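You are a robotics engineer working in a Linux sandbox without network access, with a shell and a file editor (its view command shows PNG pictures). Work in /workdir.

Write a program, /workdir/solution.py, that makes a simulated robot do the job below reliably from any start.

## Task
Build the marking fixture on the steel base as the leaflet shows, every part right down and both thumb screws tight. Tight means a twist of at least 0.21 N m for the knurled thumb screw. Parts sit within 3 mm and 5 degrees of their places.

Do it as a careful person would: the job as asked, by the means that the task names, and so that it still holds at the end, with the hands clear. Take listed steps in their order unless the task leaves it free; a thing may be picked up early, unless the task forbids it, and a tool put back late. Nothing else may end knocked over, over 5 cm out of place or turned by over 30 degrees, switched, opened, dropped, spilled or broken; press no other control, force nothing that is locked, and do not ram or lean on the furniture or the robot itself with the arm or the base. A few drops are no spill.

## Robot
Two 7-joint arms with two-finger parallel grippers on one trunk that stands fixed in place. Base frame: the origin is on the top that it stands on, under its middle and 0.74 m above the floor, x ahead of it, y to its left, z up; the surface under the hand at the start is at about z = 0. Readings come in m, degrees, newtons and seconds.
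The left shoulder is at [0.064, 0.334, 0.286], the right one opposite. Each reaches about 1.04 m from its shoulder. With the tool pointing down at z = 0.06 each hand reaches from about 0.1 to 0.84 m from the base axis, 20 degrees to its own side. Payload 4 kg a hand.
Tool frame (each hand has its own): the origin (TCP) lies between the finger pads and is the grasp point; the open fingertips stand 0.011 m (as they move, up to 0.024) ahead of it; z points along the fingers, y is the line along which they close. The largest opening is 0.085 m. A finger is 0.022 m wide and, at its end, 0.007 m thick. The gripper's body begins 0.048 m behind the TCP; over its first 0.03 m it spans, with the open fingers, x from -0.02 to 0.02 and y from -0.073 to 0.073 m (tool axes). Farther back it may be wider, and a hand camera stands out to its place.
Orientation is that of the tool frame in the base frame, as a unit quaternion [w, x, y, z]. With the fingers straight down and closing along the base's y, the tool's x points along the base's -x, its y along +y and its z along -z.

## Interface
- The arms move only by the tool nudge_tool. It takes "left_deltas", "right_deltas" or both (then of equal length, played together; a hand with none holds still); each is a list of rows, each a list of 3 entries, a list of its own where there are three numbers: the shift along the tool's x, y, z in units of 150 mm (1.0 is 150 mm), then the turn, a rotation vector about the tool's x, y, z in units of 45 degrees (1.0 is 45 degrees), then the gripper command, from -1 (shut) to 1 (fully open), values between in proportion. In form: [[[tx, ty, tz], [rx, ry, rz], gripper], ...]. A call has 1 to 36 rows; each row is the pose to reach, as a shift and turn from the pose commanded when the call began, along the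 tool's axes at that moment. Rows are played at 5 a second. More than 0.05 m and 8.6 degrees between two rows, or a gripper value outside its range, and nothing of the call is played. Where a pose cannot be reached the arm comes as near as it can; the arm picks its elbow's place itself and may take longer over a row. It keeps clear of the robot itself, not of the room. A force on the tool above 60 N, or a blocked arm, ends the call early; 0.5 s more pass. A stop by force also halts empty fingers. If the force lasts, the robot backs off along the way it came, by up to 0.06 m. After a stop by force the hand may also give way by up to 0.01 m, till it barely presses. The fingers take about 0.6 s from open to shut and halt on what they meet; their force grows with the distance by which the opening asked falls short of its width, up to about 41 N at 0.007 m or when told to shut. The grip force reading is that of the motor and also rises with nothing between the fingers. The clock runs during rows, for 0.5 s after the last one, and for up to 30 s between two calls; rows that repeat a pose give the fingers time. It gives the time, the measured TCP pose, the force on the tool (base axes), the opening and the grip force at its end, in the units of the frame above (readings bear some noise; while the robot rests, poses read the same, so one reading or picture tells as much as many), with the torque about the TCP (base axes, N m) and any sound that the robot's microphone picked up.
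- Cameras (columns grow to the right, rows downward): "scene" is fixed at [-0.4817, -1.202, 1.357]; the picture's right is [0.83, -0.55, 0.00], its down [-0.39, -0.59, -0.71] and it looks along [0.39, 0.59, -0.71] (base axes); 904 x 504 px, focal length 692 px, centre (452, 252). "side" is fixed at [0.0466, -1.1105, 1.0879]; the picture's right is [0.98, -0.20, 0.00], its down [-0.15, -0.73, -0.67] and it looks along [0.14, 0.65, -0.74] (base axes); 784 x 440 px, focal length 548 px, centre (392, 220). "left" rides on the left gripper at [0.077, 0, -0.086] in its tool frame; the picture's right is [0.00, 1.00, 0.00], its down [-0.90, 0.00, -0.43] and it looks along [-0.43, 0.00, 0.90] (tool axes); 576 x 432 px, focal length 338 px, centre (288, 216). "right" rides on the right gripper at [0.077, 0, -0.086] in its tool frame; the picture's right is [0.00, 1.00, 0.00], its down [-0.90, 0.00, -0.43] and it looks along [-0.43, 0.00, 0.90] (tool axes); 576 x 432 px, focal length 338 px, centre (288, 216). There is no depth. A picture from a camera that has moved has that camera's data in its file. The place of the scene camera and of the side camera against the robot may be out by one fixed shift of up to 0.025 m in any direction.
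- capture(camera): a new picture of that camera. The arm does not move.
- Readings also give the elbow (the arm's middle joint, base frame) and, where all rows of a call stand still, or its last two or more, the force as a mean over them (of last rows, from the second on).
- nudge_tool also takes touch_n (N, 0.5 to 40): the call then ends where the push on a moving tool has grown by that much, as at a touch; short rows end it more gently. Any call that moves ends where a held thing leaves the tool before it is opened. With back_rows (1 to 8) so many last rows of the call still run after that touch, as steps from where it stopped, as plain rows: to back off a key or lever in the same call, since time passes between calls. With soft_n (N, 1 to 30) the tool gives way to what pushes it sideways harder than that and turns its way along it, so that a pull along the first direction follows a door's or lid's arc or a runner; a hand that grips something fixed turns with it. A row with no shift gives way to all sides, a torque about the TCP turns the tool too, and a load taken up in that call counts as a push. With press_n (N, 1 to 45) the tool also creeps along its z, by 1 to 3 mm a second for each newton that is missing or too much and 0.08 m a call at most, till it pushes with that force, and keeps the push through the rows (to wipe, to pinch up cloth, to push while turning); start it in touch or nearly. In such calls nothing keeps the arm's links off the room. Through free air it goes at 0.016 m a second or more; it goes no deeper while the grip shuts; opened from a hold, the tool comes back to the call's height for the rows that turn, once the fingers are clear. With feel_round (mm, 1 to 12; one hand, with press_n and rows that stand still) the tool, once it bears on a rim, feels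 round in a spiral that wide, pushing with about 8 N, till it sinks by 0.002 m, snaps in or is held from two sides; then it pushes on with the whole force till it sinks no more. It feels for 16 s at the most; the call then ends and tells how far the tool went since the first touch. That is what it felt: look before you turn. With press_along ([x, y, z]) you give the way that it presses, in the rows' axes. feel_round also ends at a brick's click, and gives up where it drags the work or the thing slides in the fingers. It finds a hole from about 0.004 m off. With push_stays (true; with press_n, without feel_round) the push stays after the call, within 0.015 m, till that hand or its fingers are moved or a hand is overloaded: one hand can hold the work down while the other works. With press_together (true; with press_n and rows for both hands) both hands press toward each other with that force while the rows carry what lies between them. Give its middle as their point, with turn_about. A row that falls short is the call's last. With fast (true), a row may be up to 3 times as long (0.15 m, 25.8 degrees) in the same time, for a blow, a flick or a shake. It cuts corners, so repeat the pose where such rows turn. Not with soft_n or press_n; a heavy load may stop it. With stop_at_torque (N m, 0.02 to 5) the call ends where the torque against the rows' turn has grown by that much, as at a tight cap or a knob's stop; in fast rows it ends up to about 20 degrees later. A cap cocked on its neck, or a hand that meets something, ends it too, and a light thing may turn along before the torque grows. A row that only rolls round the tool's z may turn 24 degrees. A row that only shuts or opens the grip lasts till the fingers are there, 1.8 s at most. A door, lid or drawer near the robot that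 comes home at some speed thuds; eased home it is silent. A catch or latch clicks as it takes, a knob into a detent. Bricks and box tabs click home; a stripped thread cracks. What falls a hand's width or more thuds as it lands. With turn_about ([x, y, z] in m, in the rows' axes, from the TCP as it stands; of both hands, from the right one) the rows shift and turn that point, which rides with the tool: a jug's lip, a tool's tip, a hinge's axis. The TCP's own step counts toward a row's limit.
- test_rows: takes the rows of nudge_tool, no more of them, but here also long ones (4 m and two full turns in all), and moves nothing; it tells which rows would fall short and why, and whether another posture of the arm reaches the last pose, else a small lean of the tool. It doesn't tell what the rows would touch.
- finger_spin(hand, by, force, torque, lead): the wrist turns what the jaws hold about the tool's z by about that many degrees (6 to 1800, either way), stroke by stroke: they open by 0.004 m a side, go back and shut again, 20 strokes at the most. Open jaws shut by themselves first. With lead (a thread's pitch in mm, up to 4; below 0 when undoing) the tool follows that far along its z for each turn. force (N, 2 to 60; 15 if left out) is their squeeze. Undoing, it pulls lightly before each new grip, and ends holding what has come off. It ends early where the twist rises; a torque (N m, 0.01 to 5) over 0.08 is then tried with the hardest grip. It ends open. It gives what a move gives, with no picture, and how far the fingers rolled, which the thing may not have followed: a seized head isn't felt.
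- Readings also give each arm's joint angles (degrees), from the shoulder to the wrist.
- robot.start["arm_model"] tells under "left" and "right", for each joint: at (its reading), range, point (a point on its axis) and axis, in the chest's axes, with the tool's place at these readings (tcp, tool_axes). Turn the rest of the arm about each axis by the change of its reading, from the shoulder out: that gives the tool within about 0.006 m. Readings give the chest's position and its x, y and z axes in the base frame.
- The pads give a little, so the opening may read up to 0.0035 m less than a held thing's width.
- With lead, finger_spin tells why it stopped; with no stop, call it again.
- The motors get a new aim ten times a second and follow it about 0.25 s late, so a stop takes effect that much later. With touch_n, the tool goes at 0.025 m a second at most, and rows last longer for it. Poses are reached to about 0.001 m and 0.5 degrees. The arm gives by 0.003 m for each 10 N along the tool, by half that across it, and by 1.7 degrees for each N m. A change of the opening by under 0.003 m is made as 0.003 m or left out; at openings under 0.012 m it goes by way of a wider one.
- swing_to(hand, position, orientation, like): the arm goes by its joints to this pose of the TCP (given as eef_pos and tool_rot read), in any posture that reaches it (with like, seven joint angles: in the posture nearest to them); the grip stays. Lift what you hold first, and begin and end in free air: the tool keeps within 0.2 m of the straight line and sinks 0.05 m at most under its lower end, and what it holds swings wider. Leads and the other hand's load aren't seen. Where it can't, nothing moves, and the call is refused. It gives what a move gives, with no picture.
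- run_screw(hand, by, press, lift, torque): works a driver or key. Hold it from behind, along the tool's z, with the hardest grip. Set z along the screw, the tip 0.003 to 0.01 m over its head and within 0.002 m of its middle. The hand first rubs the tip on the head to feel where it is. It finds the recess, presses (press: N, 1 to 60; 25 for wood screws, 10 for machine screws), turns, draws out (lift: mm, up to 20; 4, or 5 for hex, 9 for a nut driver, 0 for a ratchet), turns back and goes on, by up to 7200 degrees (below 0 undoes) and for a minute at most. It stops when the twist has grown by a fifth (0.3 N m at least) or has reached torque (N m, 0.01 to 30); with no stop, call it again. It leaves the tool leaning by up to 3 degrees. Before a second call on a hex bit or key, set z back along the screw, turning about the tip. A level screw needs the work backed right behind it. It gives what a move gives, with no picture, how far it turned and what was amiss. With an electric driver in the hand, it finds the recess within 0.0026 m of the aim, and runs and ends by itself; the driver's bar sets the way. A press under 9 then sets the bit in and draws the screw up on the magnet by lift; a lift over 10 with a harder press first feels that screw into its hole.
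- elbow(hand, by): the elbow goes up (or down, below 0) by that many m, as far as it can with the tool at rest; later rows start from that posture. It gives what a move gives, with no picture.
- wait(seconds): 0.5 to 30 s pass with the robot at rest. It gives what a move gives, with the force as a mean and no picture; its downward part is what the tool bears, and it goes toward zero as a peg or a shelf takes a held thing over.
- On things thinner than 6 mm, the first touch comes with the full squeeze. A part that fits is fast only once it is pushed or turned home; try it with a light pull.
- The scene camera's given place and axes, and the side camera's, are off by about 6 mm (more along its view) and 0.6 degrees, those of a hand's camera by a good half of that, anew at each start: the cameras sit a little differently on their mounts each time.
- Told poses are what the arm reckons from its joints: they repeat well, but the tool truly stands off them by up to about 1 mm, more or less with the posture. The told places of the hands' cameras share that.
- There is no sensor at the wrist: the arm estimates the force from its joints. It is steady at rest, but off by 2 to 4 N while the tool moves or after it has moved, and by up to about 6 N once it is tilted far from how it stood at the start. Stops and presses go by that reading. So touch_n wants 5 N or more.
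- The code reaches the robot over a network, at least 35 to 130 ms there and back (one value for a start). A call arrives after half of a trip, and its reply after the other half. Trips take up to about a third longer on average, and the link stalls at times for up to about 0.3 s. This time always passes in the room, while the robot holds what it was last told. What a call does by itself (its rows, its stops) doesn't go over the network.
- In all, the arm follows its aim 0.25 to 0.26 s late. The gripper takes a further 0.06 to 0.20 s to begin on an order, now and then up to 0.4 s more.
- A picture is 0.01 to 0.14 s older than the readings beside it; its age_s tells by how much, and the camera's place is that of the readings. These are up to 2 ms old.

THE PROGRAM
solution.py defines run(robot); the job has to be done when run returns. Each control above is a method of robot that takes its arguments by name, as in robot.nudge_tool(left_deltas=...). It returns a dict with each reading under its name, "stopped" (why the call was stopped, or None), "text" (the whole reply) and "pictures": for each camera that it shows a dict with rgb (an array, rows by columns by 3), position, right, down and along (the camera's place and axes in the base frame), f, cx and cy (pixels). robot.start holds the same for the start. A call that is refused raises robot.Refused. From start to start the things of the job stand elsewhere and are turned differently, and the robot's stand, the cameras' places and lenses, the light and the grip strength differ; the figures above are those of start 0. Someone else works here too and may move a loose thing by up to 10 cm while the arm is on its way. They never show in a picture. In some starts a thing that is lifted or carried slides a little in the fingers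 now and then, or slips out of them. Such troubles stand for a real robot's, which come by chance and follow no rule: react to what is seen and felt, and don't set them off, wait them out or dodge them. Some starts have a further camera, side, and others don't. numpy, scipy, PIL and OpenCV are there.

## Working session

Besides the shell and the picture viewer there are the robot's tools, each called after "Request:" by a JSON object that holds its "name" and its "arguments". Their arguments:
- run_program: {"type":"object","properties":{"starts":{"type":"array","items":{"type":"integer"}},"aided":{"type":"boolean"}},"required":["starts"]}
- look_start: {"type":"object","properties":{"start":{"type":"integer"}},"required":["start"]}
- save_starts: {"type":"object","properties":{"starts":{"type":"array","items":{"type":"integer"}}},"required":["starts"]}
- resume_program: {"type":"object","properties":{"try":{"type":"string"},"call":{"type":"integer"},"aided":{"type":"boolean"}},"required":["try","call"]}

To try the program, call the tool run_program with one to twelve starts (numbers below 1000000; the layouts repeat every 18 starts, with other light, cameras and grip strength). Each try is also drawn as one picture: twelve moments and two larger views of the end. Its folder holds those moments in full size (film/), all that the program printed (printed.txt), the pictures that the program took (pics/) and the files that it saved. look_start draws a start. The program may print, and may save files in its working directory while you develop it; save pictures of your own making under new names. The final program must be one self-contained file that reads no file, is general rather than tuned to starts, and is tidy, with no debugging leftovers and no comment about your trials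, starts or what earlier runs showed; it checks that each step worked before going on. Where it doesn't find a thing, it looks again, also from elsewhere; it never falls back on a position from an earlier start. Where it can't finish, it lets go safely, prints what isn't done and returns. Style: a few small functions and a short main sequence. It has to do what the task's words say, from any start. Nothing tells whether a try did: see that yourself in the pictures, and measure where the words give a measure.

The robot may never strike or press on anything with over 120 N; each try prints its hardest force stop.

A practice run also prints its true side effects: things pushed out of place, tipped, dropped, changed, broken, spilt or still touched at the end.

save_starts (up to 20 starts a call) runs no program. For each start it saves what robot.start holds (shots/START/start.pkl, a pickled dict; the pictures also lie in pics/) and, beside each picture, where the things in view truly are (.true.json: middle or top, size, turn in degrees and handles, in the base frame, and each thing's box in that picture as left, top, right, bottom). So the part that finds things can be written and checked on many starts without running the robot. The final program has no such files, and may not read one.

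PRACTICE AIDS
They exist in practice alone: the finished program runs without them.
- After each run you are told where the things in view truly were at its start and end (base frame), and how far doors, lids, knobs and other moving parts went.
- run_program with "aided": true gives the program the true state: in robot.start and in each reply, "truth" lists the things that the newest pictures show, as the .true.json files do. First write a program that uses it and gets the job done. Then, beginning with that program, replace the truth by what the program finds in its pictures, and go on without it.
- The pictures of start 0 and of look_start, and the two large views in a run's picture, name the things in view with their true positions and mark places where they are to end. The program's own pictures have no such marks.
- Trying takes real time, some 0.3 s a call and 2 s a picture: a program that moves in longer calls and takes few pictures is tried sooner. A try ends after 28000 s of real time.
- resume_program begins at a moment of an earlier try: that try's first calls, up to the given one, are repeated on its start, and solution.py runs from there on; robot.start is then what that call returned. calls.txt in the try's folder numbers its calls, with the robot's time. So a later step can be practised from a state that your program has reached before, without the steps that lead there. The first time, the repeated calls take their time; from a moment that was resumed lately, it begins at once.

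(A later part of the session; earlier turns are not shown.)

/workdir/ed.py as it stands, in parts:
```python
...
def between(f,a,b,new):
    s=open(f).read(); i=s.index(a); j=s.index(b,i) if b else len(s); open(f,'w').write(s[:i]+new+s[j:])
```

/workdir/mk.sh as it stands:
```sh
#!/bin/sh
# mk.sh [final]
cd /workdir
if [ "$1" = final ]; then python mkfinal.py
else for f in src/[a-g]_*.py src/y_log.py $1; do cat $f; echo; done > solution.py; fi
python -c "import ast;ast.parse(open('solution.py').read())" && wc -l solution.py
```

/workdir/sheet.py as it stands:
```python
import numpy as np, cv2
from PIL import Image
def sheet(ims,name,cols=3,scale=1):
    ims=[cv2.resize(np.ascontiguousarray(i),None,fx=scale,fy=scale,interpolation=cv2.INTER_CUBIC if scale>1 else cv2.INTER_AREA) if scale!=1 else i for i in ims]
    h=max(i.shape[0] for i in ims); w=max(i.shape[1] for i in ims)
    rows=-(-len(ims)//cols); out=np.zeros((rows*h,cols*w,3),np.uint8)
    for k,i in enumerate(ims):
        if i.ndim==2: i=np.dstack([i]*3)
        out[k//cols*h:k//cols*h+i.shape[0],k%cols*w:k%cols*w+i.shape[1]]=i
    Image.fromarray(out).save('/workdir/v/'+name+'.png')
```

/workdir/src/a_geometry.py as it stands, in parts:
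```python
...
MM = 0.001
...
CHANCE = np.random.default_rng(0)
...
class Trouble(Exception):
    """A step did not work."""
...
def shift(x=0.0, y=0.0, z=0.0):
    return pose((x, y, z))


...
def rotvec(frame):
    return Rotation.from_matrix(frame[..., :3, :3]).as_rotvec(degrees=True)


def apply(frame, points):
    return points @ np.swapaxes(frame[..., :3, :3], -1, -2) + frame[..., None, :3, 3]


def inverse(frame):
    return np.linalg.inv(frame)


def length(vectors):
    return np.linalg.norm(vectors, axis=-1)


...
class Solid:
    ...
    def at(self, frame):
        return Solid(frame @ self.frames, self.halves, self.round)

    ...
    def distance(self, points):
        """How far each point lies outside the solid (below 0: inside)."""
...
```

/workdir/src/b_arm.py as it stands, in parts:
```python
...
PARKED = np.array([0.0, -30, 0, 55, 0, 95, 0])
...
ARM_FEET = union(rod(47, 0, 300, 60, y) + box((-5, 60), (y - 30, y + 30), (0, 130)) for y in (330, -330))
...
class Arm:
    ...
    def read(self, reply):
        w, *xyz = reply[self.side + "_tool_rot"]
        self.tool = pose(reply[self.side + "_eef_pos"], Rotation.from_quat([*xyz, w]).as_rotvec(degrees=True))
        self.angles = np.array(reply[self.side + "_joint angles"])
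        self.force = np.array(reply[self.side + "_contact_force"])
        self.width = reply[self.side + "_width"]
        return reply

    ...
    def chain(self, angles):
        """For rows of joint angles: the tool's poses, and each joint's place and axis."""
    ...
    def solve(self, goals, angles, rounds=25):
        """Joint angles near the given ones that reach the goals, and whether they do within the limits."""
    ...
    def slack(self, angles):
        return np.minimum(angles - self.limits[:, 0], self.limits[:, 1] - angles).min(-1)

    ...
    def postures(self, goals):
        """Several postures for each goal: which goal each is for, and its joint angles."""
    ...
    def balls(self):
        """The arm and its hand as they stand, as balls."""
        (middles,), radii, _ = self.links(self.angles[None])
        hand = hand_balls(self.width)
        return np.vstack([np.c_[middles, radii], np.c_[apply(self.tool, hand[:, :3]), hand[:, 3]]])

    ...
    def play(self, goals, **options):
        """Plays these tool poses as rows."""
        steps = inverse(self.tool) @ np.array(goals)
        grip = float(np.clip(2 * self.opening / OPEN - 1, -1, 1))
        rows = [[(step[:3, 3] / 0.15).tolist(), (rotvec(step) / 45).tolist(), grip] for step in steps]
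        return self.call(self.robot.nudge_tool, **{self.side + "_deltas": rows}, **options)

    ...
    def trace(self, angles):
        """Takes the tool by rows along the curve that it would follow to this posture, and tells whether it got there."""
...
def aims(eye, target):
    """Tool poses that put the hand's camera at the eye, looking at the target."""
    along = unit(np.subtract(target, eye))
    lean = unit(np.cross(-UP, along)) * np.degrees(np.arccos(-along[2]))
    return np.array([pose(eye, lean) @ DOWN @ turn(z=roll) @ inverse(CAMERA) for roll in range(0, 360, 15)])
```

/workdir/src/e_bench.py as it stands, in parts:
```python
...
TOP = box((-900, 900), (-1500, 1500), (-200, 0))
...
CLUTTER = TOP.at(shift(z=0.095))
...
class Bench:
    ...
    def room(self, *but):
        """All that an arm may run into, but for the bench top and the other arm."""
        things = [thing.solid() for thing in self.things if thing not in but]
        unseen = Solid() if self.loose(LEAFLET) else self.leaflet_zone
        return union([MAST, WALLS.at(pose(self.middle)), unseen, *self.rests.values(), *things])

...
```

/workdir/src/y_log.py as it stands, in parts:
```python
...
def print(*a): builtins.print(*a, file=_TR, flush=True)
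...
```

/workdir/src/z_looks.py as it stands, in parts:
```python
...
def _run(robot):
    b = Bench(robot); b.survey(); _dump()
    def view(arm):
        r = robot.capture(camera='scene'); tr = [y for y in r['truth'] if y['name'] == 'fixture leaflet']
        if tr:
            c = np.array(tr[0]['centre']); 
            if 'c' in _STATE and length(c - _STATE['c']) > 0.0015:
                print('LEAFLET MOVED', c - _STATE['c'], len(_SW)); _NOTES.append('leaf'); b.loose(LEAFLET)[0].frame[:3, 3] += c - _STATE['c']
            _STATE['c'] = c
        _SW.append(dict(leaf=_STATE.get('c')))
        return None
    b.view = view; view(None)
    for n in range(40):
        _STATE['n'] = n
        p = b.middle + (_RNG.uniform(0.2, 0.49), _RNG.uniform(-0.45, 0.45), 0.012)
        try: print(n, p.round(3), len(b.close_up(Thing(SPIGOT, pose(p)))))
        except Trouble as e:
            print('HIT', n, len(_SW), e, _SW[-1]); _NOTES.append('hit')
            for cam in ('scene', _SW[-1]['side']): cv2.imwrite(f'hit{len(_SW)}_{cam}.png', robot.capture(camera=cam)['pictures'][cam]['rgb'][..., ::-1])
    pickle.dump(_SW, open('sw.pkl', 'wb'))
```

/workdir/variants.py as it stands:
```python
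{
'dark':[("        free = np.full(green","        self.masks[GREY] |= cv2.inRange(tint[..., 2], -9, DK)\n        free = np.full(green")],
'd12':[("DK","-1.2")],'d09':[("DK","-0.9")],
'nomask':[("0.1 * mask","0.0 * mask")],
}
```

```bash
cd /workdir && cat src/d_vision.py; cat t_seat.py t_sw.py lg.py
```

```text
# ---------------------------------------------------------------- seeing

FLOORS = (0.016, 0.018, 0.028)


def disc(width):
    return cv2.getStructuringElement(cv2.MORPH_ELLIPSE, (2 * int(width / 2) + 1,) * 2)


class View:
    """A picture from a hand's camera: its colours, and which of its pixels the robot itself leaves free."""

    def __init__(self, picture, arm, robot_balls):
        self.arm, self.focal = arm, picture["f"]
        self.middle = np.array([picture["cx"], picture["cy"]]) - 0.5
        self.told = pose(picture["position"], rotvec(np.array([picture[k] for k in ("right", "down", "along")]).T))
        self.rgb = cv2.GaussianBlur(picture["rgb"].astype(np.float32), (0, 0), 0.7)
        red, green, blue = np.moveaxis(np.log(self.rgb + 4), -1, 0)
        tint = np.dstack([red - green, blue - green, green])
        is_bench = (tint[..., 0] < -0.12) & (tint[..., 1] < -0.05) & (green > 3.7)
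        bench = tint[is_bench & (green > 4)]
        if len(bench) > 5000:
            arm.bench_tint = np.median(bench[bench[:, 0] < np.percentile(bench[:, 0], 20) + 0.07], axis=0)
        tint -= arm.bench_tint
        sheen = cv2.blur(np.dstack([tint[..., :2], np.ones_like(green)]) * is_bench[..., None], (81, 81))
        tint[..., :2] -= sheen[..., :2] / (sheen[..., 2:] + 0.05)
        self.masks = {colour: cv2.inRange(tint, *colour) for colour in COLOURS}
        free = np.full(green.shape, 255, np.uint8)
        free[-12:] = 0
        for pixel, depth, radius in zip(*self.project(robot_balls[:, :3]), robot_balls[:, 3]):
            if depth > 0.03:
                cv2.circle(free, pixel.astype(int).tolist(), int(self.focal * (1.1 * radius + 2 * MM) / depth), 0, -1)
        self.free = cv2.morphologyEx(free, cv2.MORPH_OPEN, np.ones((25, 25)))
        self.telling = dict.fromkeys(self.masks, self.free)

    @property
    def camera(self):
        return self.told @ pose(self.arm.mount_error[:3], np.degrees(self.arm.mount_error[3:]))

    @property
    def eye(self):
        return self.told[:3, 3] + self.told[:3, :3] @ self.arm.mount_error[:3]

    def project(self, points):
        """The pixels and the depths of these points."""
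        camera = self.camera
        local = (points - camera[:3, 3]) @ camera[:3, :3]
        return self.middle + self.focal * local[..., :2] / np.maximum(local[..., 2:], 1e-3), local[..., 2]

    def sample(self, points, *images):
        """Each image's values where these points lie in it; 0 beyond its borders."""
        pixels = self.project(points.reshape(-1, 3))[0].astype(np.float32)
        rows = np.resize(pixels, (len(pixels) // 256 + 1, 256, 2))
        values = [cv2.remap(image, rows, None, cv2.INTER_LINEAR).reshape(-1, *image.shape[2:]) for image in images]
        return [each[:len(pixels)].reshape(points.shape[:-1] + each.shape[1:]) for each in values]

    def sees(self, points, scene):
        seen = self.sample(points, self.free)[0] == 255
        seen[seen] = ~scene.hides(self.eye, points[seen])
        return seen

    def votes(self, colour, points):
        """For each point: whether its pixel has this colour, and whether it tells anything."""
        has, tells = self.sample(points, self.masks[colour], self.telling[colour])
        return np.stack([np.minimum(has, tells), tells], -1) / np.float32(255)

    def covered(self, solid, grow):
        """The pixels that show this solid, grown by so much."""
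        rows, columns = self.free.shape
        pixels = np.dstack(np.meshgrid(np.arange(1.5, columns, 4), np.arange(1.5, rows, 4)))
        rays = np.dstack([(pixels - self.middle) / self.focal, np.ones(pixels.shape[:2])])
        hidden = np.array([solid.hides(self.eye, points, grow) for points in np.split(apply(self.camera, 3 * rays.reshape(-1, 3)), 4)])
        return cv2.resize(hidden.reshape(pixels.shape[:2]).astype(np.uint8) * 255, (columns, rows), interpolation=cv2.INTER_NEAREST)

    def ignore(self, pixels, colours=COLOURS):
        self.telling.update({colour: self.telling[colour] & ~pixels for colour in colours})

    def discount(self, ground, known, fixture):
        """Leaves out all but the ground, and what is known on it; on the fixture, grey counts only within a new outline."""
        known, pixel = self.covered(known, 4 * MM), length(self.eye - fixture.middle()) / self.focal
        self.ignore(known | ~self.covered(ground, 0))
        self.ignore(self.covered(MAST + ARM_FEET, 3 * MM), (STEEL, GREY))
        shades = np.log(self.rgb[..., 1] + 20)
        sharp = cv2.inRange(cv2.morphologyEx(shades, cv2.MORPH_GRADIENT, disc(3)), 0.09, 9) & self.free & ~known
        middles, ways = fixture.lines(self.eye)
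        pixels, depths = self.project(middles[:, None, None] + np.linspace((-1, -0.9), (0.9, 1), 20)[..., None] * ways[:, None, None])
        cv2.polylines(sharp, pixels[depths.min(-1) > 0.05].astype(np.int32), False, 0, int(4 * MM / pixel) + 4)
        outlined = cv2.morphologyEx(cv2.morphologyEx(sharp, cv2.MORPH_OPEN, np.ones((2, 2))), cv2.MORPH_CLOSE, disc(0.04 / pixel))
        counts = outlined | ~self.covered(fixture, 4 * MM)
        self.masks.update({colour: self.masks[colour] & counts for colour in (STEEL, GREY)})


def coloured_share(colour, points, middles, views, scene):
    """For rows of points, each about one of the middles: how much the views agree that they have this colour."""
    sums = np.zeros(points.shape[:-1] + (2,), np.float32)
    for view in views:
        seen = view.sees(middles, scene)
        sums[seen] += view.votes(colour, points[seen])
    return (sums[..., 0] / (sums[..., 1] + 0.2)) ** 1.5


def probes(kind, frame):
    """Points where the kind shows its colour in this pose, and as many in a band around them."""
    solid, chance = kind.coloured.at(frame), np.random.default_rng(0)
    sizes = solid.halves.prod(1) ** (1 if kind.mirrors else 0.5)
    which = chance.choice(len(sizes), 1500, p=sizes / sizes.sum())
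    inner = apply(solid.frames[which], (solid.halves[which] * chance.uniform(-1, 1, (1500, 3)))[:, None])[:, 0]
    inner = inner[solid.distance(inner) < 0]
    if kind.mirrors:
        inner = inner[~solid.hides(10 * UP, inner + 3 * MM * UP, 0)]
    band = 4 * MM + solid.halves.max() / 12
    around = np.resize(inner, (500, 3)) + band * unit(chance.normal(size=(500, 3)) * (1, 1, 0))
    outer = around[~solid.hides(10 * UP, around - 0.1 * UP, band / 3)]
    return np.array([np.resize(inner, (48, 3)), np.resize(outer, (48, 3))])


def sweep(kind, stances, places, views, scene):
    """For each stance at each place: how well the kind's colour fills its shape and ends there."""
    scores = []
    for stance in stances:
        points = probes(kind, stance)
        shares = coloured_share(kind.colour, points + places[:, None, None], points[0].mean(0) + places, views, scene).mean(-1)
        scores.append(shares[:, 0] - shares[:, 1])
    return np.array(scores)


def match(thing, view, scene, reach):
    """The thing's edge points in view: their places, the way across each, how far off an edge shows, how strongly, and the pixel's size."""
    points, ways = (thing.kind.solid + thing.kind.marks).at(thing.frame).edges(view.eye)
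    across = np.cross(unit(points - view.eye), ways)
    seen = view.sees(points, scene + thing.solid()) & (length(across) > 0.15)
    points, across = points[seen], unit(across[seen])
    pixel = length(thing.frame[:3, 3] - view.eye) / view.focal
    steps = np.arange(-int(4 * max(reach / pixel, 1.5)) - 3, int(4 * max(reach / pixel, 1.5)) + 4) * pixel / 4
    rgb, mask, free = view.sample(points[:, None] + steps[:, None] * across[:, None], view.rgb, view.masks[thing.kind.colour], view.free)
    colours = np.dstack([rgb, 0.1 * mask])
    slopes = length(colours[:, 6:] - colours[:, :-6]) / (15 + 0.1 * colours.mean((1, 2)))[:, None]
    peaks = np.minimum(slopes[:, 1:-1], 1) * (slopes[:, 1:-1] >= np.maximum(slopes[:, 2:], slopes[:, :-2]))
    best = (np.sqrt(peaks) * (1 - 0.6 * (steps[4:-4] / steps[-4]) ** 2)).argmax(1)
    strength, free = peaks[np.arange(len(best)), best], free.min(1) == 255
    return points[free], across[free], steps[4:-4][best][free], strength[free], pixel


def motion(points, across, frame):
    """How far each point moves across its edge for small shifts along the frame's axes and turns about them."""
    return np.hstack([across @ frame[:3, :3], np.cross(points - frame[:3, 3], across) @ frame[:3, :3]])


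def fit(thing, views, scene, slack, axes=np.eye(4), reach=5 * MM, calibrate=None):
    """Moves the thing till its edges lie on those in the views, and tells which share of them does.

    Slack is how far it may be off along the axes (mm) and about them (degrees).
    With an arm to calibrate, the way that its camera is mounted is fitted too."""
    slack = np.r_[np.multiply(slack[:3], MM), np.radians(slack[3:]), np.repeat([3 * MM, 0.007] if calibrate else [1e-9] * 2, 3)]
    change, start = np.r_[np.zeros(6), calibrate.mount_error if calibrate else np.zeros(6)], thing.frame
    pivot = pose(thing.middle(), rotvec(axes))
    for reach in reach * np.array([1, 0.8, 0.6, 0.4, 0.3, 0.2, 0.2]):
        rows, offs, strengths, pixels = [], [], [], []
        for view in views:
            points, across, off, strength, pixel = match(thing, view, scene, reach)
            rows.append(np.hstack([motion(points, across, pivot), -motion(points, across, view.told)]) / pixel)
            offs.append(off / pixel), strengths.append(strength), pixels.append(np.full(len(off), pixel))
        rows, offs, strengths, pixels = (np.concatenate(each) for each in (rows, offs, strengths, pixels))
        step, spread = np.zeros(12), np.maximum(0.4 * reach / pixels, 0.5)
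        for _ in range(6):
            weights = strengths / (1 + ((rows @ step - offs) / spread) ** 2) / spread ** 2 / 4
            step = np.linalg.solve(rows.T * weights @ rows + np.diag(slack ** -2), rows.T * weights @ offs - change / slack ** 2)
        change += step
        thing.frame = pivot @ pose(change[:3], np.degrees(change[3:6])) @ inverse(pivot) @ start
        if calibrate:
            calibrate.mount_error = change[6:]
    return (strengths * (abs(rows @ step - offs) < np.maximum(1, 0.7 * MM / pixels))).sum() / (len(offs) + 10)


def leanings(kind, tilts, stride, lift=0.0):
    """Poses of a part that rests over the origin, leaning by these angles to all sides."""
    frames = [turn(z=heading) @ turn(y=lean) for lean in tilts for heading in np.linspace(
        0, 360, 1 + int((np.sin(np.radians(lean)) if kind.is_round else 1) * 359 / stride), endpoint=False)]
    return [shift(*-kind.coloured.at(frame).middle()[:2], lift - kind.solid.at(frame).lowest()) @ frame for frame in frames]


def grid(middle, reach, stride, scene=Solid()):
    """Places about the middle, on the bench or on the flat things of the scene."""
    xs, ys = (np.arange(at - span, at + span + stride / 2, stride) for at, span in zip(middle, np.broadcast_to(reach, 2)))
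    flat = np.dstack(np.meshgrid(xs, ys, [0.0])).reshape(-1, 3)
    return flat + UP * np.max([height * (scene.distance(flat + (height - MM) * UP) < 0) for height in FLOORS], 0)[:, None]


def colour_match(thing, views, scene):
    """The share of the thing's outline that has its colour in the views, less that share just beside it."""
    (inner, outer), sums = probes(thing.kind, thing.frame), np.zeros((2, 2))
    for view in views:
        for total, points in zip(sums, (inner, outer[~thing.solid().hides(view.eye, 2 * outer - view.eye, MM)])):
            total += view.votes(thing.kind.colour, points[view.sees(points, scene)]).sum(0)
    return sums[0, 0] / (sums[0, 1] + 10) - sums[1, 0] / (sums[1, 1] + 5)


def upturned(kind, frame):
    """The same pose, with a round part's x axis in the upright plane through its own axis."""
    return frame @ turn(z=np.degrees(np.arctan2(frame[2, 1], frame[2, 0]))) if kind.is_round else frame


def straighten(thing):
    """Takes the thing to stand or lie straight if it nearly does, and tells whether it does."""
    axes = upturned(thing.kind, thing.frame)[:3, :3].T
    top = max([*axes, *-axes], key=lambda axis: axis[2])
    lean = np.cross(top, UP)
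    is_straight = length(lean) < max(2.5 * MM / length(thing.kind.solid.edges()[0] - thing.kind.solid.middle()).max(), 0.04)
    if is_straight:
        thing.frame = turned_about(thing.middle(), np.degrees(lean)) @ thing.frame
    return is_straight


def settle(thing, scene):
    """Lets the thing rest on what is under it, unless it stands in a hole."""
    gap = min(thing.solid().lowest(), scene.distance(thing.solid().edges()[0]).min())
    if gap > -4.5 * MM:
        thing.frame = shift(z=-gap) @ thing.frame
    return gap > -4.5 * MM


def rate(thing, views, scene):
    """Fits the thing, and rates it by its edges, its colour and how likely its pose is."""
    kind, is_straight = thing.kind, True
    if not kind.is_round:
        support = fit(thing, views, scene, (30, 30, 3, 0.1, 0.1, 10), reach=3 * MM + kind.size / 12)
    if kind.holds:
        fit(thing, views, scene, (5, 5, 3, 10, 10, 10))
        is_straight = straighten(thing)
        rests = not kind.levels and settle(thing, scene)
        support = fit(thing, views, scene, (5, 5, 0.05 if rests else 3, *[0.1 if is_straight else 2] * 2, 10), reach=4 * MM)
    core = (thing.solid().edges()[0] + thing.middle()) / 2
    buried = (scene.distance(core[core[:, 2] > thing.middle()[2]]) < -MM).mean()
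    sunk = max(0, -thing.solid().lowest() / MM - 2) / 20
    is_toppled = kind not in (SCREW, PLATE) and min(tilt(thing.frame @ each) for each in kind.turns) > 60
    odd = 0.05 * (not is_straight) + 0.05 * is_toppled + 0.08 * (len(views) < 2)
    colour = colour_match(thing, views, scene)
    thing.dbg = (round(float(support), 2), round(float(colour), 2), round(float(buried + sunk), 2))  # DEV
    thing.rating = (support + colour) / 2 - buried - sunk - odd
    return thing.rating


def witnesses(thing, views, scene, share):
    """The nearest few views that show at least this share of the thing."""
    points = probes(thing.kind, thing.frame)[0]
    views = [view for view in views if view.sees(points, scene).mean() > share]
    return sorted(views, key=lambda view: length(view.eye - points.mean(0)))[:5]


def confirm(thing, views, scene):
    """How well the views show the thing where it is thought to be."""
    trial, views = Thing(thing.kind, thing.frame), witnesses(thing, views, scene, 0.3)
    return (fit(trial, views, scene, (2, 2, 1, 1, 1, 1), reach=3 * MM) + colour_match(trial, views, scene)) / 2 if views else 0


def twins(kind, frame):
    middle = kind.coloured.middle()
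    return [frame @ turned_about(middle, rotvec(twin)) for twin in kind.twins]


def guesses(kind, frame, views, scene):
    """The poses that a match of the kind's colour at about this pose may stand for."""
    if not kind.is_round:
        slides = kind.size * np.array([0, 0.2, -0.2] if kind.levels else [0])
        return [twin @ shift(y=slide) for twin in twins(kind, frame) for slide in slides]
    places, chosen = grid(kind.coloured.at(frame).middle(), 9 * MM, 3 * MM, scene), []
    for stances in [leanings(kind, [lean], 20) for lean in range(0, 181, 30)] + [leanings(kind, [0], 30, -0.012)]:
        scores = sweep(kind, stances, places, views, scene)
        best = np.argsort(-scores.max(1))
        for index in [best[0], *[i for i in best if stances[i][:3, 2] @ stances[best[0]][:3, 2] < 0.8][:1]]:
            chosen.append(pose(places[scores[index].argmax()]) @ stances[index])
    return chosen


def identify(kind, frame, views, scene):
    """The thing that a match of its colour at about this pose most likely stands for."""
    def best(frames, count):
        return sorted((Thing(kind, each) for each in frames), key=lambda thing: -rate(thing, views, scene))[:count]

    views = witnesses(Thing(kind, frame), views, scene, 0.3)
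    if not views:
        return Thing(kind, frame, 0)
    things = best(guesses(kind, frame, views, scene), 4)
    if things[0].rating > 0.3 and kind.holds:
        things = best([thing.frame for thing in things], 1)
        things = best(twins(kind, things[0].frame), 1)
    return things[0]


def likely_places(kind, stances, places, views, scene):
    """Those of the places where the kind's colour shows at the height that it would have in one of the stances."""
    heights = np.unique([probes(kind, stance)[0][:, 2].mean().round(3) for stance in stances[::len(stances) // 5]])
    points = places[:, None] + heights[:, None] * UP
    points = points[np.any([view.votes(kind.colour, points)[..., 0].any(1) for view in views], 0)]
    shares = [coloured_share(kind.colour, some, some[:, -1], views, scene).max(1) for some in np.array_split(points, 10)]
    return points[np.concatenate(shares) > 0.3, 0] - heights[0] * UP


def fallen(kind, views, scene):
    """Flat things of this kind in any pose: with their corners on those of a patch of their colour in a view."""
    (frame,), (half,) = kind.solid.frames, kind.solid.halves
    face = np.insert([(1, 1), (1, -1), (-1, -1), (-1, 1)], half.argmin(), 0, 1) * half + frame[:3, 3]
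    things = []
    for view in views:
        patches = cv2.findContours(view.masks[kind.colour] & view.free, cv2.RETR_EXTERNAL, cv2.CHAIN_APPROX_SIMPLE)[0]
        for patch in [patch for patch in patches if cv2.contourArea(patch) > 1500 and len(cv2.convexHull(patch)) > 4]:
            corners = (cv2.approxPolyN(patch.astype(np.float32), 4).reshape(4, 2) - view.middle) / view.focal
            for first, way in itertools.product((0, 1), (1, -1)):
                _, turning, place = cv2.solvePnP(face, np.roll(corners[::way], first, 0), np.eye(3), None, flags=cv2.SOLVEPNP_SQPNP)
                things.append(Thing(kind, view.camera @ pose(place[:, 0], np.degrees(turning[:, 0]))))
    things = [thing for thing in things if abs(thing.middle()[2] - 0.04) < 0.08 and tilt(thing.frame) < 135]
    things = sorted(things, key=lambda thing: -colour_match(thing, views, scene))[:3]
    for thing in things:
        fit(thing, views, scene, (15, 15, 15, 10, 10, 10), reach=0.015)
    return [identify(kind, thing.frame, views, scene) for thing in things]


def distinct(things):
    """The likely ones of these things, the surest first, without those that lie in a surer one."""
    kept = []
    for thing in sorted(things, key=lambda thing: -thing.rating):
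        if thing.rating > 0.3 and union(other.solid() for other in kept).distance(probes(thing.kind, thing.frame)[0]).min() > 0:
            kept.append(thing)
    return kept


def find(kind, wanted, views, scene, middle, reach):
    """The things of this kind that the views seem to show within reach of the middle, the surest first."""
    stride = 3 * MM + kind.coloured.halves.max() / 30
    if kind.levels:
        stances = [stance for level in kind.levels for stance in leanings(kind, [0], 4, level * MM)[:45]]
    else:
        stances = leanings(kind, (0, 90), 30) + leanings(kind, [0], 30, -0.012)
    places = likely_places(kind, stances, grid(middle, reach, stride, Solid() if kind.levels else scene), views, scene)
    scores, found = sweep(kind, stances, places, views, scene), []
    for _ in range(wanted + (2 if kind.levels else 7)):
        if (scores > 0.2).any() and sum(thing.rating > 0.7 for thing in found) < wanted:
            stance, place = np.unravel_index(scores.argmax(), scores.shape)
            found = distinct(found + [identify(kind, pose(places[place]) @ stances[stance], views, scene)])
            scores[:, length((places - places[place])[:, :2]) < 5 * stride] = 0
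    if kind.levels and kind.holds and all(thing.rating < 0.75 for thing in found):
        found = distinct(found + fallen(kind, views, scene))
    return found
from t_close import *
import multiprocessing as mp
def go(run):
    L=Log(run); out=[]; idx=[i for i,x in enumerate(L.l) if 'is_seated' in x['tag'] and 'tighten' not in x['tag']]
    gs=[]
    for i in idx:
        if gs and gs[-1][-1]==i-1: gs[-1].append(i)
        else: gs.append([i])
    for g in gs:
        if len(g)<2 or (g[-1]>=len(L.files) and not glob.glob(L.dir+f'/view{g[-1]}.png')): continue
        b=L.bench(g[0]); views=[L.view(i) for i in g[:2]]; n=sum(t.mounted for t in b.things)-1; arm=views[0].arm
        truth=[y for y in L.l[g[1]]['truth'] if 'centre' in y]
        for k,step in enumerate(STEPS):
            if k==n or (k>n and step.kind is STEPS[n].kind) or (k==n+1):
                seat=step.seat(b.things[0].frame); t=Thing(step.kind,b.as_reckoned(arm,seat))
                if len(witnesses(t,views,Solid(),0.9))<2: continue
                there=[y for y in truth if y['name'].startswith(NAME[step.kind]) and length(y['centre']-centre(t))<0.005]
                loose=[x for x in b.things if not x.mounted and x.kind is step.kind and length(x.middle()-t.middle())<0.06]
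                s=fit(t,views,b.scene(*loose),(1.5,1.5,4,1,1,1),reach=4*MM)
                out.append((step.kind.name,bool(there),s,(t.frame-seat)[2,3]/MM,run,g[0])); (not there and s>0.5) and print("EMPTY",out[-1],k,n,[(y["name"],y["centre"]) for y in truth if y["name"].startswith(NAME[step.kind])],centre(t))
    return out
runs=[d.split('/')[-1] for d in sorted(glob.glob('/workdir/runs/*')) if d.split('/')[-1][:3] in sys.argv[1].split(',')]
with mp.Pool(2) as P: R=sum(P.map(go,runs,1),[])
for name in sorted({r[0] for r in R}):
    p=np.array([r[2:4] for r in R if r[0]==name and r[1]]); n=sorted([r[2] for r in R if r[0]==name and not r[1]])
    print(f'{name:13s} n{len(p)} lowest',np.sort(p[:,0])[:4].round(2),'median',np.median(p[:,0]).round(2),'dz',p[:,1].min().round(1),np.sort(p[:,1])[-3:].round(1),f'| empty n{len(n)}',np.round(n[-4:],2))
from lg import *
run=sys.argv[1]; L=Log(run); b=L.bench(len(L.l)-1); SW=pickle.load(open(L.dir+'/sw.pkl','rb'))
lf=[Thing(K[n],f) for n,f,r,m in L.l[-1]['things'] if n=='leaflet'][0]; print(lf.frame.round(3))
prev=None; grp=[]; c0=None; rows=[]
for i,s in enumerate(SW):
    if 'leaf' in s and s['leaf'] is None: continue
    if 'leaf' in s:
        if c0 is None: c0=s['leaf']; prev=c0
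        sol=lf.kind.solid.at(pose(prev-c0)@lf.frame); moved=length(s['leaf']-prev)>0.0015
        for j,w in grp:
            a=L.arms[w['side']]; A=np.linspace(w['a0'],w['a1'],60); m,r,T=a.links(A); hb=hand_balls(OPEN)
            gl=sol.distance(m)-r; P=apply(T,hb[:,:3]); gh=sol.distance(P)-hb[:,3]
            k=np.unravel_index(gh.argmin(),gh.shape); kl=np.unravel_index(gl.argmin(),gl.shape)
            loc=apply(inverse(pose(prev-c0)@lf.frame),P[k][None])[0]
            rows.append((min(gl.min(),gh.min()),moved,f"{'MOVED' if moved else '     '} {j} {w['side'][0]} links {gl.min()/MM:.0f} at {kl[0]} ball {kl[1]} | hand {gh.min()/MM:.0f} at {k[0]} {(hb[k[1]]/MM).round()} loc {(loc/MM).round()} {w['a0'].round()} {w['a1'].round()} off {abs(w['a1']-w['goal']).max():.0f}"))
        prev=s['leaf']; grp=[]
    else: grp.append((i,s))
for g,mv,t in sorted(rows):
    if (mv and g<0.1) or g<0.016: print(t)
print(np.percentile([abs(s['a1']-s['goal']).max() for s in SW if 'a1' in s],[50,90,99,100]))
from dv import *
import glob,json,io
from PIL import Image
K={k.name:k for k in (BASE,)+LARGE+SMALL}
NAME={PLATE:'blue nest',SHIELD:'orange',DOWEL:'dowel',SCREW:'knurled',SPIGOT:'round sp',PIN:'brass',POST:'grooved',SCREW_BLOCK:'screw block',SPIGOT_BLOCK:'spigot block',LEAFLET:'fixture'}
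def centre(t):
    s=t.kind.solid; lo=(s.frames[:,2,3]-s.halves[:,2]).min(); hi=(s.frames[:,2,3]+s.halves[:,2]).max()
    return (t.frame@[0,0,(lo+hi)/2,1])[:3]
class Log:
    def __init__(s,run):
        s.dir=(glob.glob(f'/workdir/runs/{run}')+glob.glob(f'/workdir/runs/{run}*'))[0]; s.l=pickle.load(open(s.dir+'/log.pkl','rb'))
        s.files=[f for f in sorted(glob.glob(s.dir+'/pics/*.png'),key=lambda f:int(f.split('/')[-1].split('_')[0])) if not f.split('/')[-1].startswith('000')]
        r=R(); r.start=s.l[0].get('start') or pickle.load(open(f"/workdir/data/survey{int(s.dir.split('start')[1])%18}.pkl",'rb'))['start']; s.robot=r
        s.arms={}
        for side in('left','right'):
            a=s.arms[side]=Arm(r,side); last=[x for x in s.l if x['side']==side][-1]; a.mount_error=last['mount']; a.base=last['base']
    def rgb(s,i):
        f=f'{s.dir}/view{i%len(s.l)}.png'
        return np.array(Image.open(f if glob.glob(f) else s.files[i]).convert('RGB'))
    def view(s,i): x=s.l[i]; return View(dict(x['pic'],rgb=s.rgb(i)),s.arms[x['side']],x['balls'].astype(float))
    def things(s,i): return [Thing(K[n],f,r,m) for n,f,r,m in s.l[i]['things']]
    def bench(s,i):
        b=Bench(s.robot); b.arms=list(s.arms.values()); b.things=s.things(i); b.middle=b.things[0].middle()*(1,1,0); b.rests={K[k]:Solid(f,h,np.zeros(len(f),bool)) for k,(f,h) in s.l[i]['rests'].items()}
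        b.bases={a:a.base for a in b.arms}; x=s.l[i]; a=s.arms[x['side']]; a.angles=x['angles']; a.tool=x['tool']; a.width=x['width']; b.other(a).angles=x['other']
        return b
    def show(s,ids,name='t',cols=3,scale=1):
        ims=[]
        for i in ids:
            im=s.rgb(i); cv2.putText(im,f"{i} {s.l[i]['tag'][0]} t{s.l[i]['t']:.0f} {s.l[i]['side'][0]}",(5,20),0,0.6,(255,255,0),2); ims.append(im)
        sheet(ims,name,cols,scale)
    def groups(s,tag='close_up'):
        out=[]
        for i,x in enumerate(s.l):
            if tag in x['tag']:
                if out and out[-1][-1]==i-1 and len(out[-1])<3: out[-1].append(i)
                else: out.append([i])
        return out
if __name__=='__main__': Log(sys.argv[1]).show(list(map(int,sys.argv[2:])),scale=0.7)
```

```bash
cd /workdir && for r in 038 039 040 043; do echo $r REFUSED $(cat runs/${r}_*/trace.txt | grep -c "REFUSED True") $(cat runs/${r}_*/trace.txt | grep -c "REFUSED False") POSTURE $(cat runs/${r}_*/trace.txt | grep -c POSTURE) NOWAY $(cat runs/${r}_*/trace.txt | grep -c NOWAY) CANNOT $(cat runs/${r}_*/trace.txt | grep -c CANNOT); done; grep -h -E "REFUSED|POSTURE" runs/040_*/trace.txt | cut -c1-170 | head -30; cat t_plan.py | head -40; cat ed.py
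```

```text
038 REFUSED 4 0 POSTURE 2 NOWAY 1 CANNOT 0
039 REFUSED 11 3 POSTURE 3 NOWAY 1 CANNOT 0
040 REFUSED 11 1 POSTURE 7 NOWAY 0 CANNOT 0
043 REFUSED 18 10 POSTURE 5 NOWAY 13 CANNOT 0
   REFUSED True [ 66.  22.   7. 126. 128.  -4.  52.] [17.  9.  2. 92. 10. 87. 80.]
   REFUSED False [ 66.  22.   7. 126. 128.  -4.  52.] [ 42.  15.   5. 109.  69.  42.  66.]
   REFUSED True [-62.  24. -14. 110. -18.  68. 142.] [  48.    7.   -3.  130.   21.   65. -154.]
   REFUSED True [ -0. -30.   0.  55.  -0.  95.   0.] [-12.   5. -14. 141.   0.  39.  57.]
   POSTURE [-12.  39.   4.  96.  -3.  82.   2.] [ 49.  50.   7.  59. -43.  97. 126.]
   REFUSED True [-40.  46.  13.  88. -51.  96. 148.] [-16.  28.  29. 118. -58.  54. -50.]
   POSTURE [-32.  36. -19. 103. -35.  51. 104.] [ 13.  25. -15. 104.  -7.  83.  81.]
   REFUSED True [ 38.  14.  -3. 118. -16.  36.  -2.] [  0. -30.   0.  55.   0.  95.   0.]
   REFUSED True [-29.  15.   1. 134.  11.  66.   6.] [ 74.  28. -16. 128.  97.  43.  37.]
   REFUSED True [ 36.  14.  -5. 118. -15.  36.  -3.] [  0. -30.   0.  55.   0.  95.   0.]
   POSTURE [ -6.  24.   2. 107.  -2.  50.  49.] [ 48.  17. -10. 118.   4.  45.  30.]
   POSTURE [  18.   22.   20.  111.  -10.   49. -119.] [ 62.  16.   7. 119.  -3.  45. -22.]
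   REFUSED True [ 42.  30.  26. 114.  20.  52.  56.] [  46.   56.   22.   83.   23.   88. -142.]
   POSTURE [ 39.  28.   1. 103.  -1.  49. 132.] [  70.   38.    6.   84.   -4.   57. -154.]
   REFUSED True [ -0. -30.   0.  55.   0.  95.   0.] [73. 56.  4. 48. -3. 76. 80.]
   REFUSED True [  0. -30.  -0.  55.   0.  95.  -0.] [ -5.  22.   7. 117.   1.  45. 101.]
   POSTURE [ 29.  50.  -3.  60. -22.  98.  83.] [ 49.  55.   6.  64. -43.  90. 132.]
   REFUSED True [  76.   65.    1.   29.  -15.   81. -110.] [ 31.  30. -12. 102.  21.  36. 139.]
   POSTURE [ 28.  38.  11.  81. -11.  59.  47.] [ 80.  28.  26. 101. -16.  49.  14.]
from dv import *
from t_find import NAMES,centre
K={k.name:k for k in (BASE,)+LARGE+SMALL}
def true_frame(kind,t):
    s=kind.solid; mid=((s.frames[:,2,3]-s.halves[:,2]).min()+(s.frames[:,2,3]+s.halves[:,2]).max())/2
    return pose(t['centre'])@turn(z=t['yaw'])@turn(y=t['tilt'])@shift(z=-mid)
def mkbench(L):
    d=pickle.load(open(f'data/survey{L}.pkl','rb')); r=R(); r.start=d['start']; b=Bench(r)
    cl,cr,th=pickle.load(open(f'data/found{L}.pkl','rb'))
    b.things=[Thing(K[n],f) for n,f in th]; base=b.things[0]; base.mounted=True
    b.middle=base.middle()*(1,1,0)
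    for t in b.things:
        if len(t.kind.rest.frames): b.rests[t.kind]=t.kind.rest.at(t.frame)
        if t.kind in SMALL and t.kind is not POST:
            tr=[x for x in d['truth'] if x['name'].startswith(NAMES[t.kind])]; k=min(tr,key=lambda k:length(centre(t)-k['centre']))
            if length(centre(t)-k['centre'])>0.02: print('  fix',t.kind.name); k=max(tr,key=lambda k:k['centre'][0])
            if k['tilt']==0: t.frame=true_frame(t.kind,k)
    return b,base
if __name__=='__main__':
  for L in map(int,sys.argv[1:]):
    b,base=mkbench(L); s=f'L{L}'
    for step in STEPS:
        part=b.loose(step.kind)[0]; t0=time.time(); seat=step.seat(base.frame)
        def desc(p):
            c,arm,g,pick,place=p.cost,p.arm,p.grip,p.pick,p.place; t1,t2=pick.frame@inverse(g.held),place.frame@inverse(g.held)
            return f"C{c:.2f} {arm.side[0]} g{g.cost:.2f} c{pick.cost:.2f}/{place.cost:.2f} lean{180-tilt(t1):.0f}/{180-tilt(t2):.0f} tip{(inverse(g.held)@[0,0,fingertip(g.width),1])[2]*1000:.0f} j3 {pick.empty[2]:.0f}/{place.empty[2]:.0f}"
        s+=f"\n {step.kind.name[:7]:7} {centre(part).round(2)[:2]} t{tilt(part.frame):.0f}"
        try:
          for k in range(3):
            p,ok=choose_move(b,part,seat); s+=' '+desc(p)
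            if ok: break
            part.frame=p.place.frame; s+=f" VIA {centre(part).round(2)[:2]}"
        except Trouble: s+=' NONE'
        s+=f' {time.time()-t0:.0f}s'
        part.frame=seat@shift(z=-0.006*(step.kind is SCREW)); part.mounted=True
    print(s,flush=True)
A,B,C,D,E_,F,G,Y=('/workdir/src/'+n+'.py' for n in('a_geometry','b_arm','c_things','d_vision','e_bench','f_grips','g_skills','y_log'))
def sub(f,a,b):
    s=open(f).read(); assert s.count(a)==1,(f,a,s.count(a)); open(f,'w').write(s.replace(a,b))
def between(f,a,b,new):
    s=open(f).read(); i=s.index(a); j=s.index(b,i) if b else len(s); open(f,'w').write(s[:i]+new+s[j:])
```

```bash
cd /workdir && cp -r src old/src_0605 && cat > /tmp/e.py <<'EOF'
import sys; sys.path.insert(0,'/workdir')
from ed import *
between(B,'    def gaps(self','    def play(','''    def gaps(self, angles, room, balls):
        """For rows of joint angles: the gaps of the links and of the hand to the room, and their height over the clutter."""
        middles, radii, tools = self.links(angles)
        hand = apply(tools, balls[:, :3])
        links = (room.distance(middles) - radii).min(1)
        wrist = (ARM_FEET.distance(middles[:, 9:]) - radii[9:]).min(1)
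        own = (length(hand[:, ::3, None] - middles[:, None, :8]) - radii[:8] - balls[::3, None, 3]).min((1, 2))
        lowest = np.c_[middles[..., 2] - radii, hand[..., 2] - balls[:, 3]].min(1)
        return np.c_[np.min([links, wrist, own], 0), ((room + ARM_FEET).distance(hand) - balls[:, 3]).min(1), lowest - CLUTTER]

''')
between(B,'    def trace(self','def aims(','''    def trace(self, angles):
        """Takes the tool by rows along the curve that it would follow to this posture, as far as it gets."""
        tools = self.chain(np.linspace(self.angles, angles, 400))[0]
        steps = inverse(tools[:-1]) @ tools[1:]
        progress = np.cumsum(np.maximum(length(steps[:, :3, 3]) / 0.03, length(rotvec(steps)) / 6)).astype(int)
        goals = tools[[*np.nonzero(np.diff(progress))[0] + 1, -1]]
        for some in np.array_split(goals, len(goals) // 6 + 1):
            self.play(some)
            if length((self.tool - some[-1])[:3, 3]) > 0.01:
                return

    def swing(self, angles, may_split=True):
        """Goes by the joints to this posture, by halves or by rows if need be, and tells whether it got there."""
        goal = self.chain(angles[None])[0][0]
        *xyz, w = Rotation.from_matrix(goal[:3, :3]).as_quat().tolist()
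        try:
            reply = self.read(self.robot.swing_to(hand=self.side, position=goal[:3, 3].tolist(),
                                                  orientation=[w, *xyz], like=angles.tolist()))
            if reply["stopped"]:
                raise Trouble(reply["stopped"])
        except self.robot.Refused:
            print("   REFUSED", may_split, self.angles.round(), angles.round())  # DEV
            if may_split:
                return self.swing((self.angles + angles) / 2, False) and self.swing(angles, False)
            self.trace(angles)
        if abs(self.angles - angles).max() > 15: print("   POSTURE", self.angles.round(), angles.round())  # DEV
        return abs(self.angles - angles).max() < 15


def detours(arm, ends):
    """Postures to go through between two others: over them, more upright than they are, and at random."""
    raised = [arm.solve(shift(z=height) @ arm.chain(ends)[0], ends)[0] for height in (0.07, 0.18)]
    upright = [ends * (1, share, 1, 1, 1, 1, 1) for share in (0.6, 0.3, 0)]
    folded = np.where([0, 1, 0, 1, 0, 1, 0], PARKED * (1, 0, 1, 1, 1, 1, 1), ends)
    spread = np.linspace(0.2, 1.5, 150)[:, None] * (25, 15, 25, 15, 25, 20, 30) * CHANCE.normal(size=(150, 7))
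    stops = np.vstack([*raised, *upright, folded, CHANCE.permutation(np.linspace(*raised[1], 150)) + spread])
    return stops[arm.slack(stops) > 4]


def route(arm, start, goal, room, balls):
    """Postures that take the arm from one posture to another with room to spare, or None."""
    def are_free(angles):
        return (arm.gaps(angles, room, balls) > wanted).all(1)

    @functools.cache
    def is_clear(first, last):
        span = abs(stops[last] - stops[first]).max()
        return all(are_free(np.linspace(stops[first], stops[last], 2 + int(span / stride))).all() for stride in (6, 1))

    ends = np.array([start, goal])
    wanted = np.minimum(MARGINS, arm.gaps(ends, room, balls).min(0) - 3 * MM)
    stops = detours(arm, ends)
    stops = np.vstack([ends, stops[are_free(stops)]])
    costs = length(stops[:, None] - stops) + 20
    for _ in range(250):
        path, onward = [0], dijkstra(costs, indices=1, return_predecessors=True)[1]
        while onward[path[-1]] >= 0:
            path.append(onward[path[-1]])
        blocked = next((leg for leg in zip(path, path[1:]) if not is_clear(*leg)), None)
        if blocked is None:
            return stops[path[1:]] if path[1:] else None
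        costs[blocked] = costs[blocked[::-1]] = np.inf
    return None


def travel(arm, postures, room, balls, least):
    """Takes the arm to the handiest one of these postures that it finds a way to, and tells whether it did."""
    if not len(postures):
        return False
    gaps = arm.gaps(postures, room, balls)
    costs = length(postures - arm.angles) + 2 * abs(postures[:, 2]) + 4000 * np.maximum(0.05 - gaps.min(1), 0)
    for posture in np.resize([postures[i] for i in np.argsort(costs) if (gaps[i] > least).all()], (4 * (gaps > least).all(1).any(), 7)):
        path = route(arm, arm.angles, posture, room, balls)
        if path is not None and all(arm.swing(stop) for stop in path):
            return True
    if len(postures) == 1: print("   NOWAY", gaps, arm.angles.round(), postures.round())  # DEV
    return False


''')
EOF
echo drafted
```

```text
drafted
```

```bash
cd /workdir && python - <<'EOF'
s=open('/tmp/e.py').read()
a=s.index("    for posture in np.resize("); b=s.index("        path = route(arm, arm.angles, posture")
s=s[:a]+'''    usable = [postures[index] for index in np.argsort(costs) if (gaps[index] > least).all()]
    for posture in (4 * usable)[:4]:
'''+s[b:]
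s+='''
sub(B,'OPEN = 0.085\\n','OPEN = 0.085\\nCLUTTER = 0.095\\nMARGINS = (0.02, 0.025, 0.02)\\n')
sub(E_,'CLUTTER = TOP.at(shift(z=0.095))\\n','')
sub(E_,'self.room() + CLUTTER + self','self.room() + self')
sub(E_,'least=0.012)','(0.012, 0.028, 0.012))')
sub(F,'link_gap, hand_gap = np.min([arm.gaps(posture, room + TOP, wide[wide[:, 3] > 0.015]) for posture in postures], 0)','link_gap, hand_gap, _ = np.min([arm.gaps(posture, room + TOP, wide[wide[:, 3] > 0.015]) for posture in postures], 0).T')
'''
exec(s)
EOF
grep -n "gaps(\|CLUTTER" src/*.py | cut -c1-160
sed -i "s/for cam in ('scene', _SW\[-1\]\['side'\])/for cam in ('scene', 'left', 'right')/" src/z_looks.py
./mk.sh src/z_looks.py; cat dv.py
```

```text
src/b_arm.py:4:CLUTTER = 0.095
src/b_arm.py:127:    def gaps(self, angles, room, balls):
src/b_arm.py:135:        return np.c_[np.min([links, wrist, own], 0), ((room + ARM_FEET).distance(hand) - balls[:, 3]).min(1), lowest - CLUTTER]
src/b_arm.py:197:        return (arm.gaps(angles, room, balls) > wanted).all(1)
src/b_arm.py:205:    wanted = np.minimum(MARGINS, arm.gaps(ends, room, balls).min(0) - 3 * MM)
src/b_arm.py:224:    gaps = arm.gaps(postures, room, balls)
src/f_grips.py:112:    link_gap, hand_gap, _ = np.min([arm.gaps(posture, room + TOP, wide[wide[:, 3] > 0.015]) for posture in postures], 0).T
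1749 solution.py
"""offline harness"""
import pickle,time,sys
from sheet import sheet
import os
def patched(s):
    for name in os.environ.get('V','').split(','):
        for a,b in (eval(open('/workdir/variants.py').read())[name] if name else []): s=s.replace(a,b)
    return s
for f in ('a_geometry','b_arm','c_things','d_vision','e_bench','f_grips'): exec(compile(patched(open(f'/workdir/src/{f}.py').read()),f,'exec'))
np.set_printoptions(precision=4,suppress=True,linewidth=170)
class R: pass
def balls_of(arm,angles,tool,width):
    m,r,t=arm.links(angles[None]); hb=hand_balls(width)
    return np.vstack([np.c_[m[0],r],np.c_[apply(tool if tool is not None else t[0],hb[:,:3]),hb[:,3]]])
def load(L):
    d=pickle.load(open(f'/workdir/data/survey{L}.pkl','rb')); r=R(); r.start=d['start']
    arms={s:Arm(r,s) for s in('left','right')}
    views=[]
    for v in d['views']:
        a=arms[v['side']]; o=arms['left' if v['side']=='right' else 'right']
        views.append(View(v['pic'],a,np.vstack([balls_of(a,v['angles'],v['tool'],v['width']),balls_of(o,v['other'],None,OPEN)])))
    return arms,views,d['truth']
def draw(view,things,scene=Solid(),k=2,crop=None):
    im=np.clip(view.rgb*(0.6+0.4*(view.telling[STEEL] if isinstance(view.telling,dict) else view.telling)[...,None]/255),0,255).astype('u1'); im=cv2.resize(im,None,fx=k,fy=k,interpolation=cv2.INTER_CUBIC)
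    for t in things:
        p,_=(t.kind.solid+t.kind.marks).at(t.frame).edges(view.eye); p=p[view.sees(p,scene+t.solid())]
        for u in view.project(p)[0]: cv2.circle(im,((u+0.5)*k-0.5).round().astype(int).tolist(),1,(255,0,0),-1)
    if crop is not None:
        u,d=view.project(crop[0][None]); r=int(k*view.focal*crop[1]/d[0]); im=cv2.resize(cv2.getRectSubPix(im,(2*r,2*r),tuple(map(float,(u[0]+0.5)*k))),(400,400),interpolation=cv2.INTER_AREA)
    return im
def logviews(run,L):
    import glob
    l=pickle.load(open(glob.glob(f'/workdir/runs/{run}*')[0]+'/log.pkl','rb')); cl,cr,_=pickle.load(open(f'/workdir/data/found{L}.pkl','rb'))
    arms={}
    for s,c in (('left',cl),('right',cr)): arms[s]=R(); arms[s].mount_error=c[1]; arms[s].base=c[0]; arms[s].bench_tint=np.array([-.265,-.16,4.9])
    return [View(x['pic'],arms[x['side']],x['balls']) for x in l],l
def rectify(view,frame,xr,yr,res=0.1,gain=1.0):
    X,Y=np.meshgrid(np.arange(*xr,res),np.arange(yr[1],yr[0],-res)); P=apply(frame,np.stack([X,Y,0*X],-1)*MM)
    im=(255*(view.sample(P,view.rgb)[0]/255)**gain).clip(0,255).astype('u1')
    for x in range(int(np.ceil(xr[0]/5))*5,xr[1],5): im[::6 if x else 2,int((x-xr[0])/res)]=(255,0,0)
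    for y in range(int(np.ceil(yr[0]/5+.01))*5,yr[1],5): im[min(int((yr[1]-y)/res),len(im)-1),::6 if y else 2]=(255,0,0)
    return im
```

Request:
{"name": "run_program", "arguments": {"starts": [106,107], "aided": true}}

```text
start 106: the program ran to its end; ended at 1228 s after 387 calls; force stops 0; side effects: none; picture: runs/045_start106/film.png
truly, at the start (base frame, m): blue nest plate middle [0.273, 0.255, 0.017], turned -3.0 degrees; dowel pin middle [0.059, -0.243, 0.015], turned 167.0 degrees; grooved post middle [0.41, -0.333, 0.046], turned -93.0 degrees; dowel pin middle [0.397, -0.447, 0.015], turned -18.0 degrees; grooved post middle [0.407, -0.393, 0.046], turned 87.0 degrees; round spigot middle [0.182, 0.474, 0.011], turned -137.0 degrees; brass stop pin middle [0.248, 0.504, 0.019], turned 7.0 degrees; round spigot middle [0.465, 0.524, 0.011], turned 39.0 degrees; brass stop pin middle [0.39, 0.189, 0.019], turned -148.0 degrees; round spigot middle [0.399, 0.052, 0.011], turned -172.0 degrees; brass stop pin middle [0.42, 0.463, 0.019], turned 144.0 degrees; orange beam shield middle [0.267, -0.226, 0.049], turned -91.0 degrees; knurled thumb screw middle [0.511, -0.4, 0.014], turned -180.0 degrees; knurled thumb screw middle [0.478, -0.482, 0.014], turned -30.0 degrees; fixture leaflet middle [0.595, 0.038, 0.133], turned -88.0 degrees; shield rest middle [0.267, -0.226, 0.01], turned -91.0 degrees
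truly, at the end (base frame, m): blue nest plate middle [0.273, 0.255, 0.017], turned -3.0 degrees; dowel pin middle [0.059, -0.243, 0.015], turned 167.0 degrees; grooved post middle [0.41, -0.333, 0.046], turned -93.0 degrees; dowel pin middle [0.397, -0.447, 0.015], turned -18.0 degrees; grooved post middle [0.407, -0.393, 0.046], turned 87.0 degrees; round spigot middle [0.182, 0.474, 0.011], turned -137.0 degrees; brass stop pin middle [0.248, 0.504, 0.019], turned 7.0 degrees; round spigot middle [0.465, 0.524, 0.011], turned 39.0 degrees; brass stop pin middle [0.39, 0.189, 0.019], turned -148.0 degrees; round spigot middle [0.399, 0.052, 0.011], turned -172.0 degrees; brass stop pin middle [0.42, 0.463, 0.019], turned 144.0 degrees; orange beam shield middle [0.267, -0.226, 0.049], turned -91.0 degrees; knurled thumb screw middle [0.511, -0.4, 0.014], turned -180.0 degrees; knurled thumb screw middle [0.478, -0.482, 0.014], turned -30.0 degrees; spigot block middle [0.327, 0.377, 0.008], turned -90.0 degrees; plate rest middle [0.273, 0.255, 0.006], turned -93.0 degrees
END [t1228 v22 cpu97] [] []

start 107: the program ran to its end; ended at 1319 s after 386 calls; force stops 0; side effects: none; picture: runs/045_start107/film.png
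truly, at the start (base frame, m): blue nest plate middle [0.398, 0.297, 0.017], turned 5.0 degrees; dowel pin middle [0.218, -0.369, 0.015], turned 79.0 degrees; grooved post middle [0.413, -0.281, 0.046], turned -57.0 degrees; dowel pin middle [0.125, -0.181, 0.015], turned 51.0 degrees; grooved post middle [0.446, -0.331, 0.046], turned 123.0 degrees; round spigot middle [0.207, 0.538, 0.011], turned 134.0 degrees; brass stop pin middle [0.391, 0.203, 0.019], turned 75.0 degrees; round spigot middle [0.59, 0.485, 0.011], turned 157.0 degrees; brass stop pin middle [0.3, 0.514, 0.019], turned 12.0 degrees; round spigot middle [0.18, 0.305, 0.011], turned 38.0 degrees; brass stop pin middle [0.511, 0.448, 0.019], turned -126.0 degrees; orange beam shield middle [0.341, -0.182, 0.049], turned -90.0 degrees; knurled thumb screw middle [0.346, -0.325, 0.024], turned -57.0 degrees; knurled thumb screw middle [0.373, -0.421, 0.017], turned -43.0 degrees; plate rest middle [0.398, 0.297, 0.006], turned -85.0 degrees; fixture leaflet middle [0.603, -0.037, 0.133], turned -87.0 degrees
truly, at the end (base frame, m): blue nest plate middle [0.398, 0.297, 0.017], turned 5.0 degrees; dowel pin middle [0.218, -0.369, 0.015], turned 79.0 degrees; grooved post middle [0.413, -0.281, 0.046], turned -57.0 degrees; dowel pin middle [0.125, -0.181, 0.015], turned 51.0 degrees; grooved post middle [0.446, -0.331, 0.046], turned 123.0 degrees; round spigot middle [0.207, 0.538, 0.011], turned 134.0 degrees; brass stop pin middle [0.391, 0.203, 0.019], turned 75.0 degrees; round spigot middle [0.59, 0.485, 0.011], turned 157.0 degrees; brass stop pin middle [0.3, 0.514, 0.019], turned 12.0 degrees; round spigot middle [0.18, 0.305, 0.011], turned 38.0 degrees; brass stop pin middle [0.511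, 0.448, 0.019], turned -126.0 degrees; orange beam shield middle [0.341, -0.182, 0.049], turned -90.0 degrees; knurled thumb screw middle [0.346, -0.325, 0.024], turned -57.0 degrees; knurled thumb screw middle [0.373, -0.421, 0.017], turned -43.0 degrees; plate rest middle [0.398, 0.297, 0.006], turned -85.0 degrees; spigot block middle [0.377, 0.427, 0.008], turned -90.0 degrees
END [t1319 v22 cpu86] [] []
```

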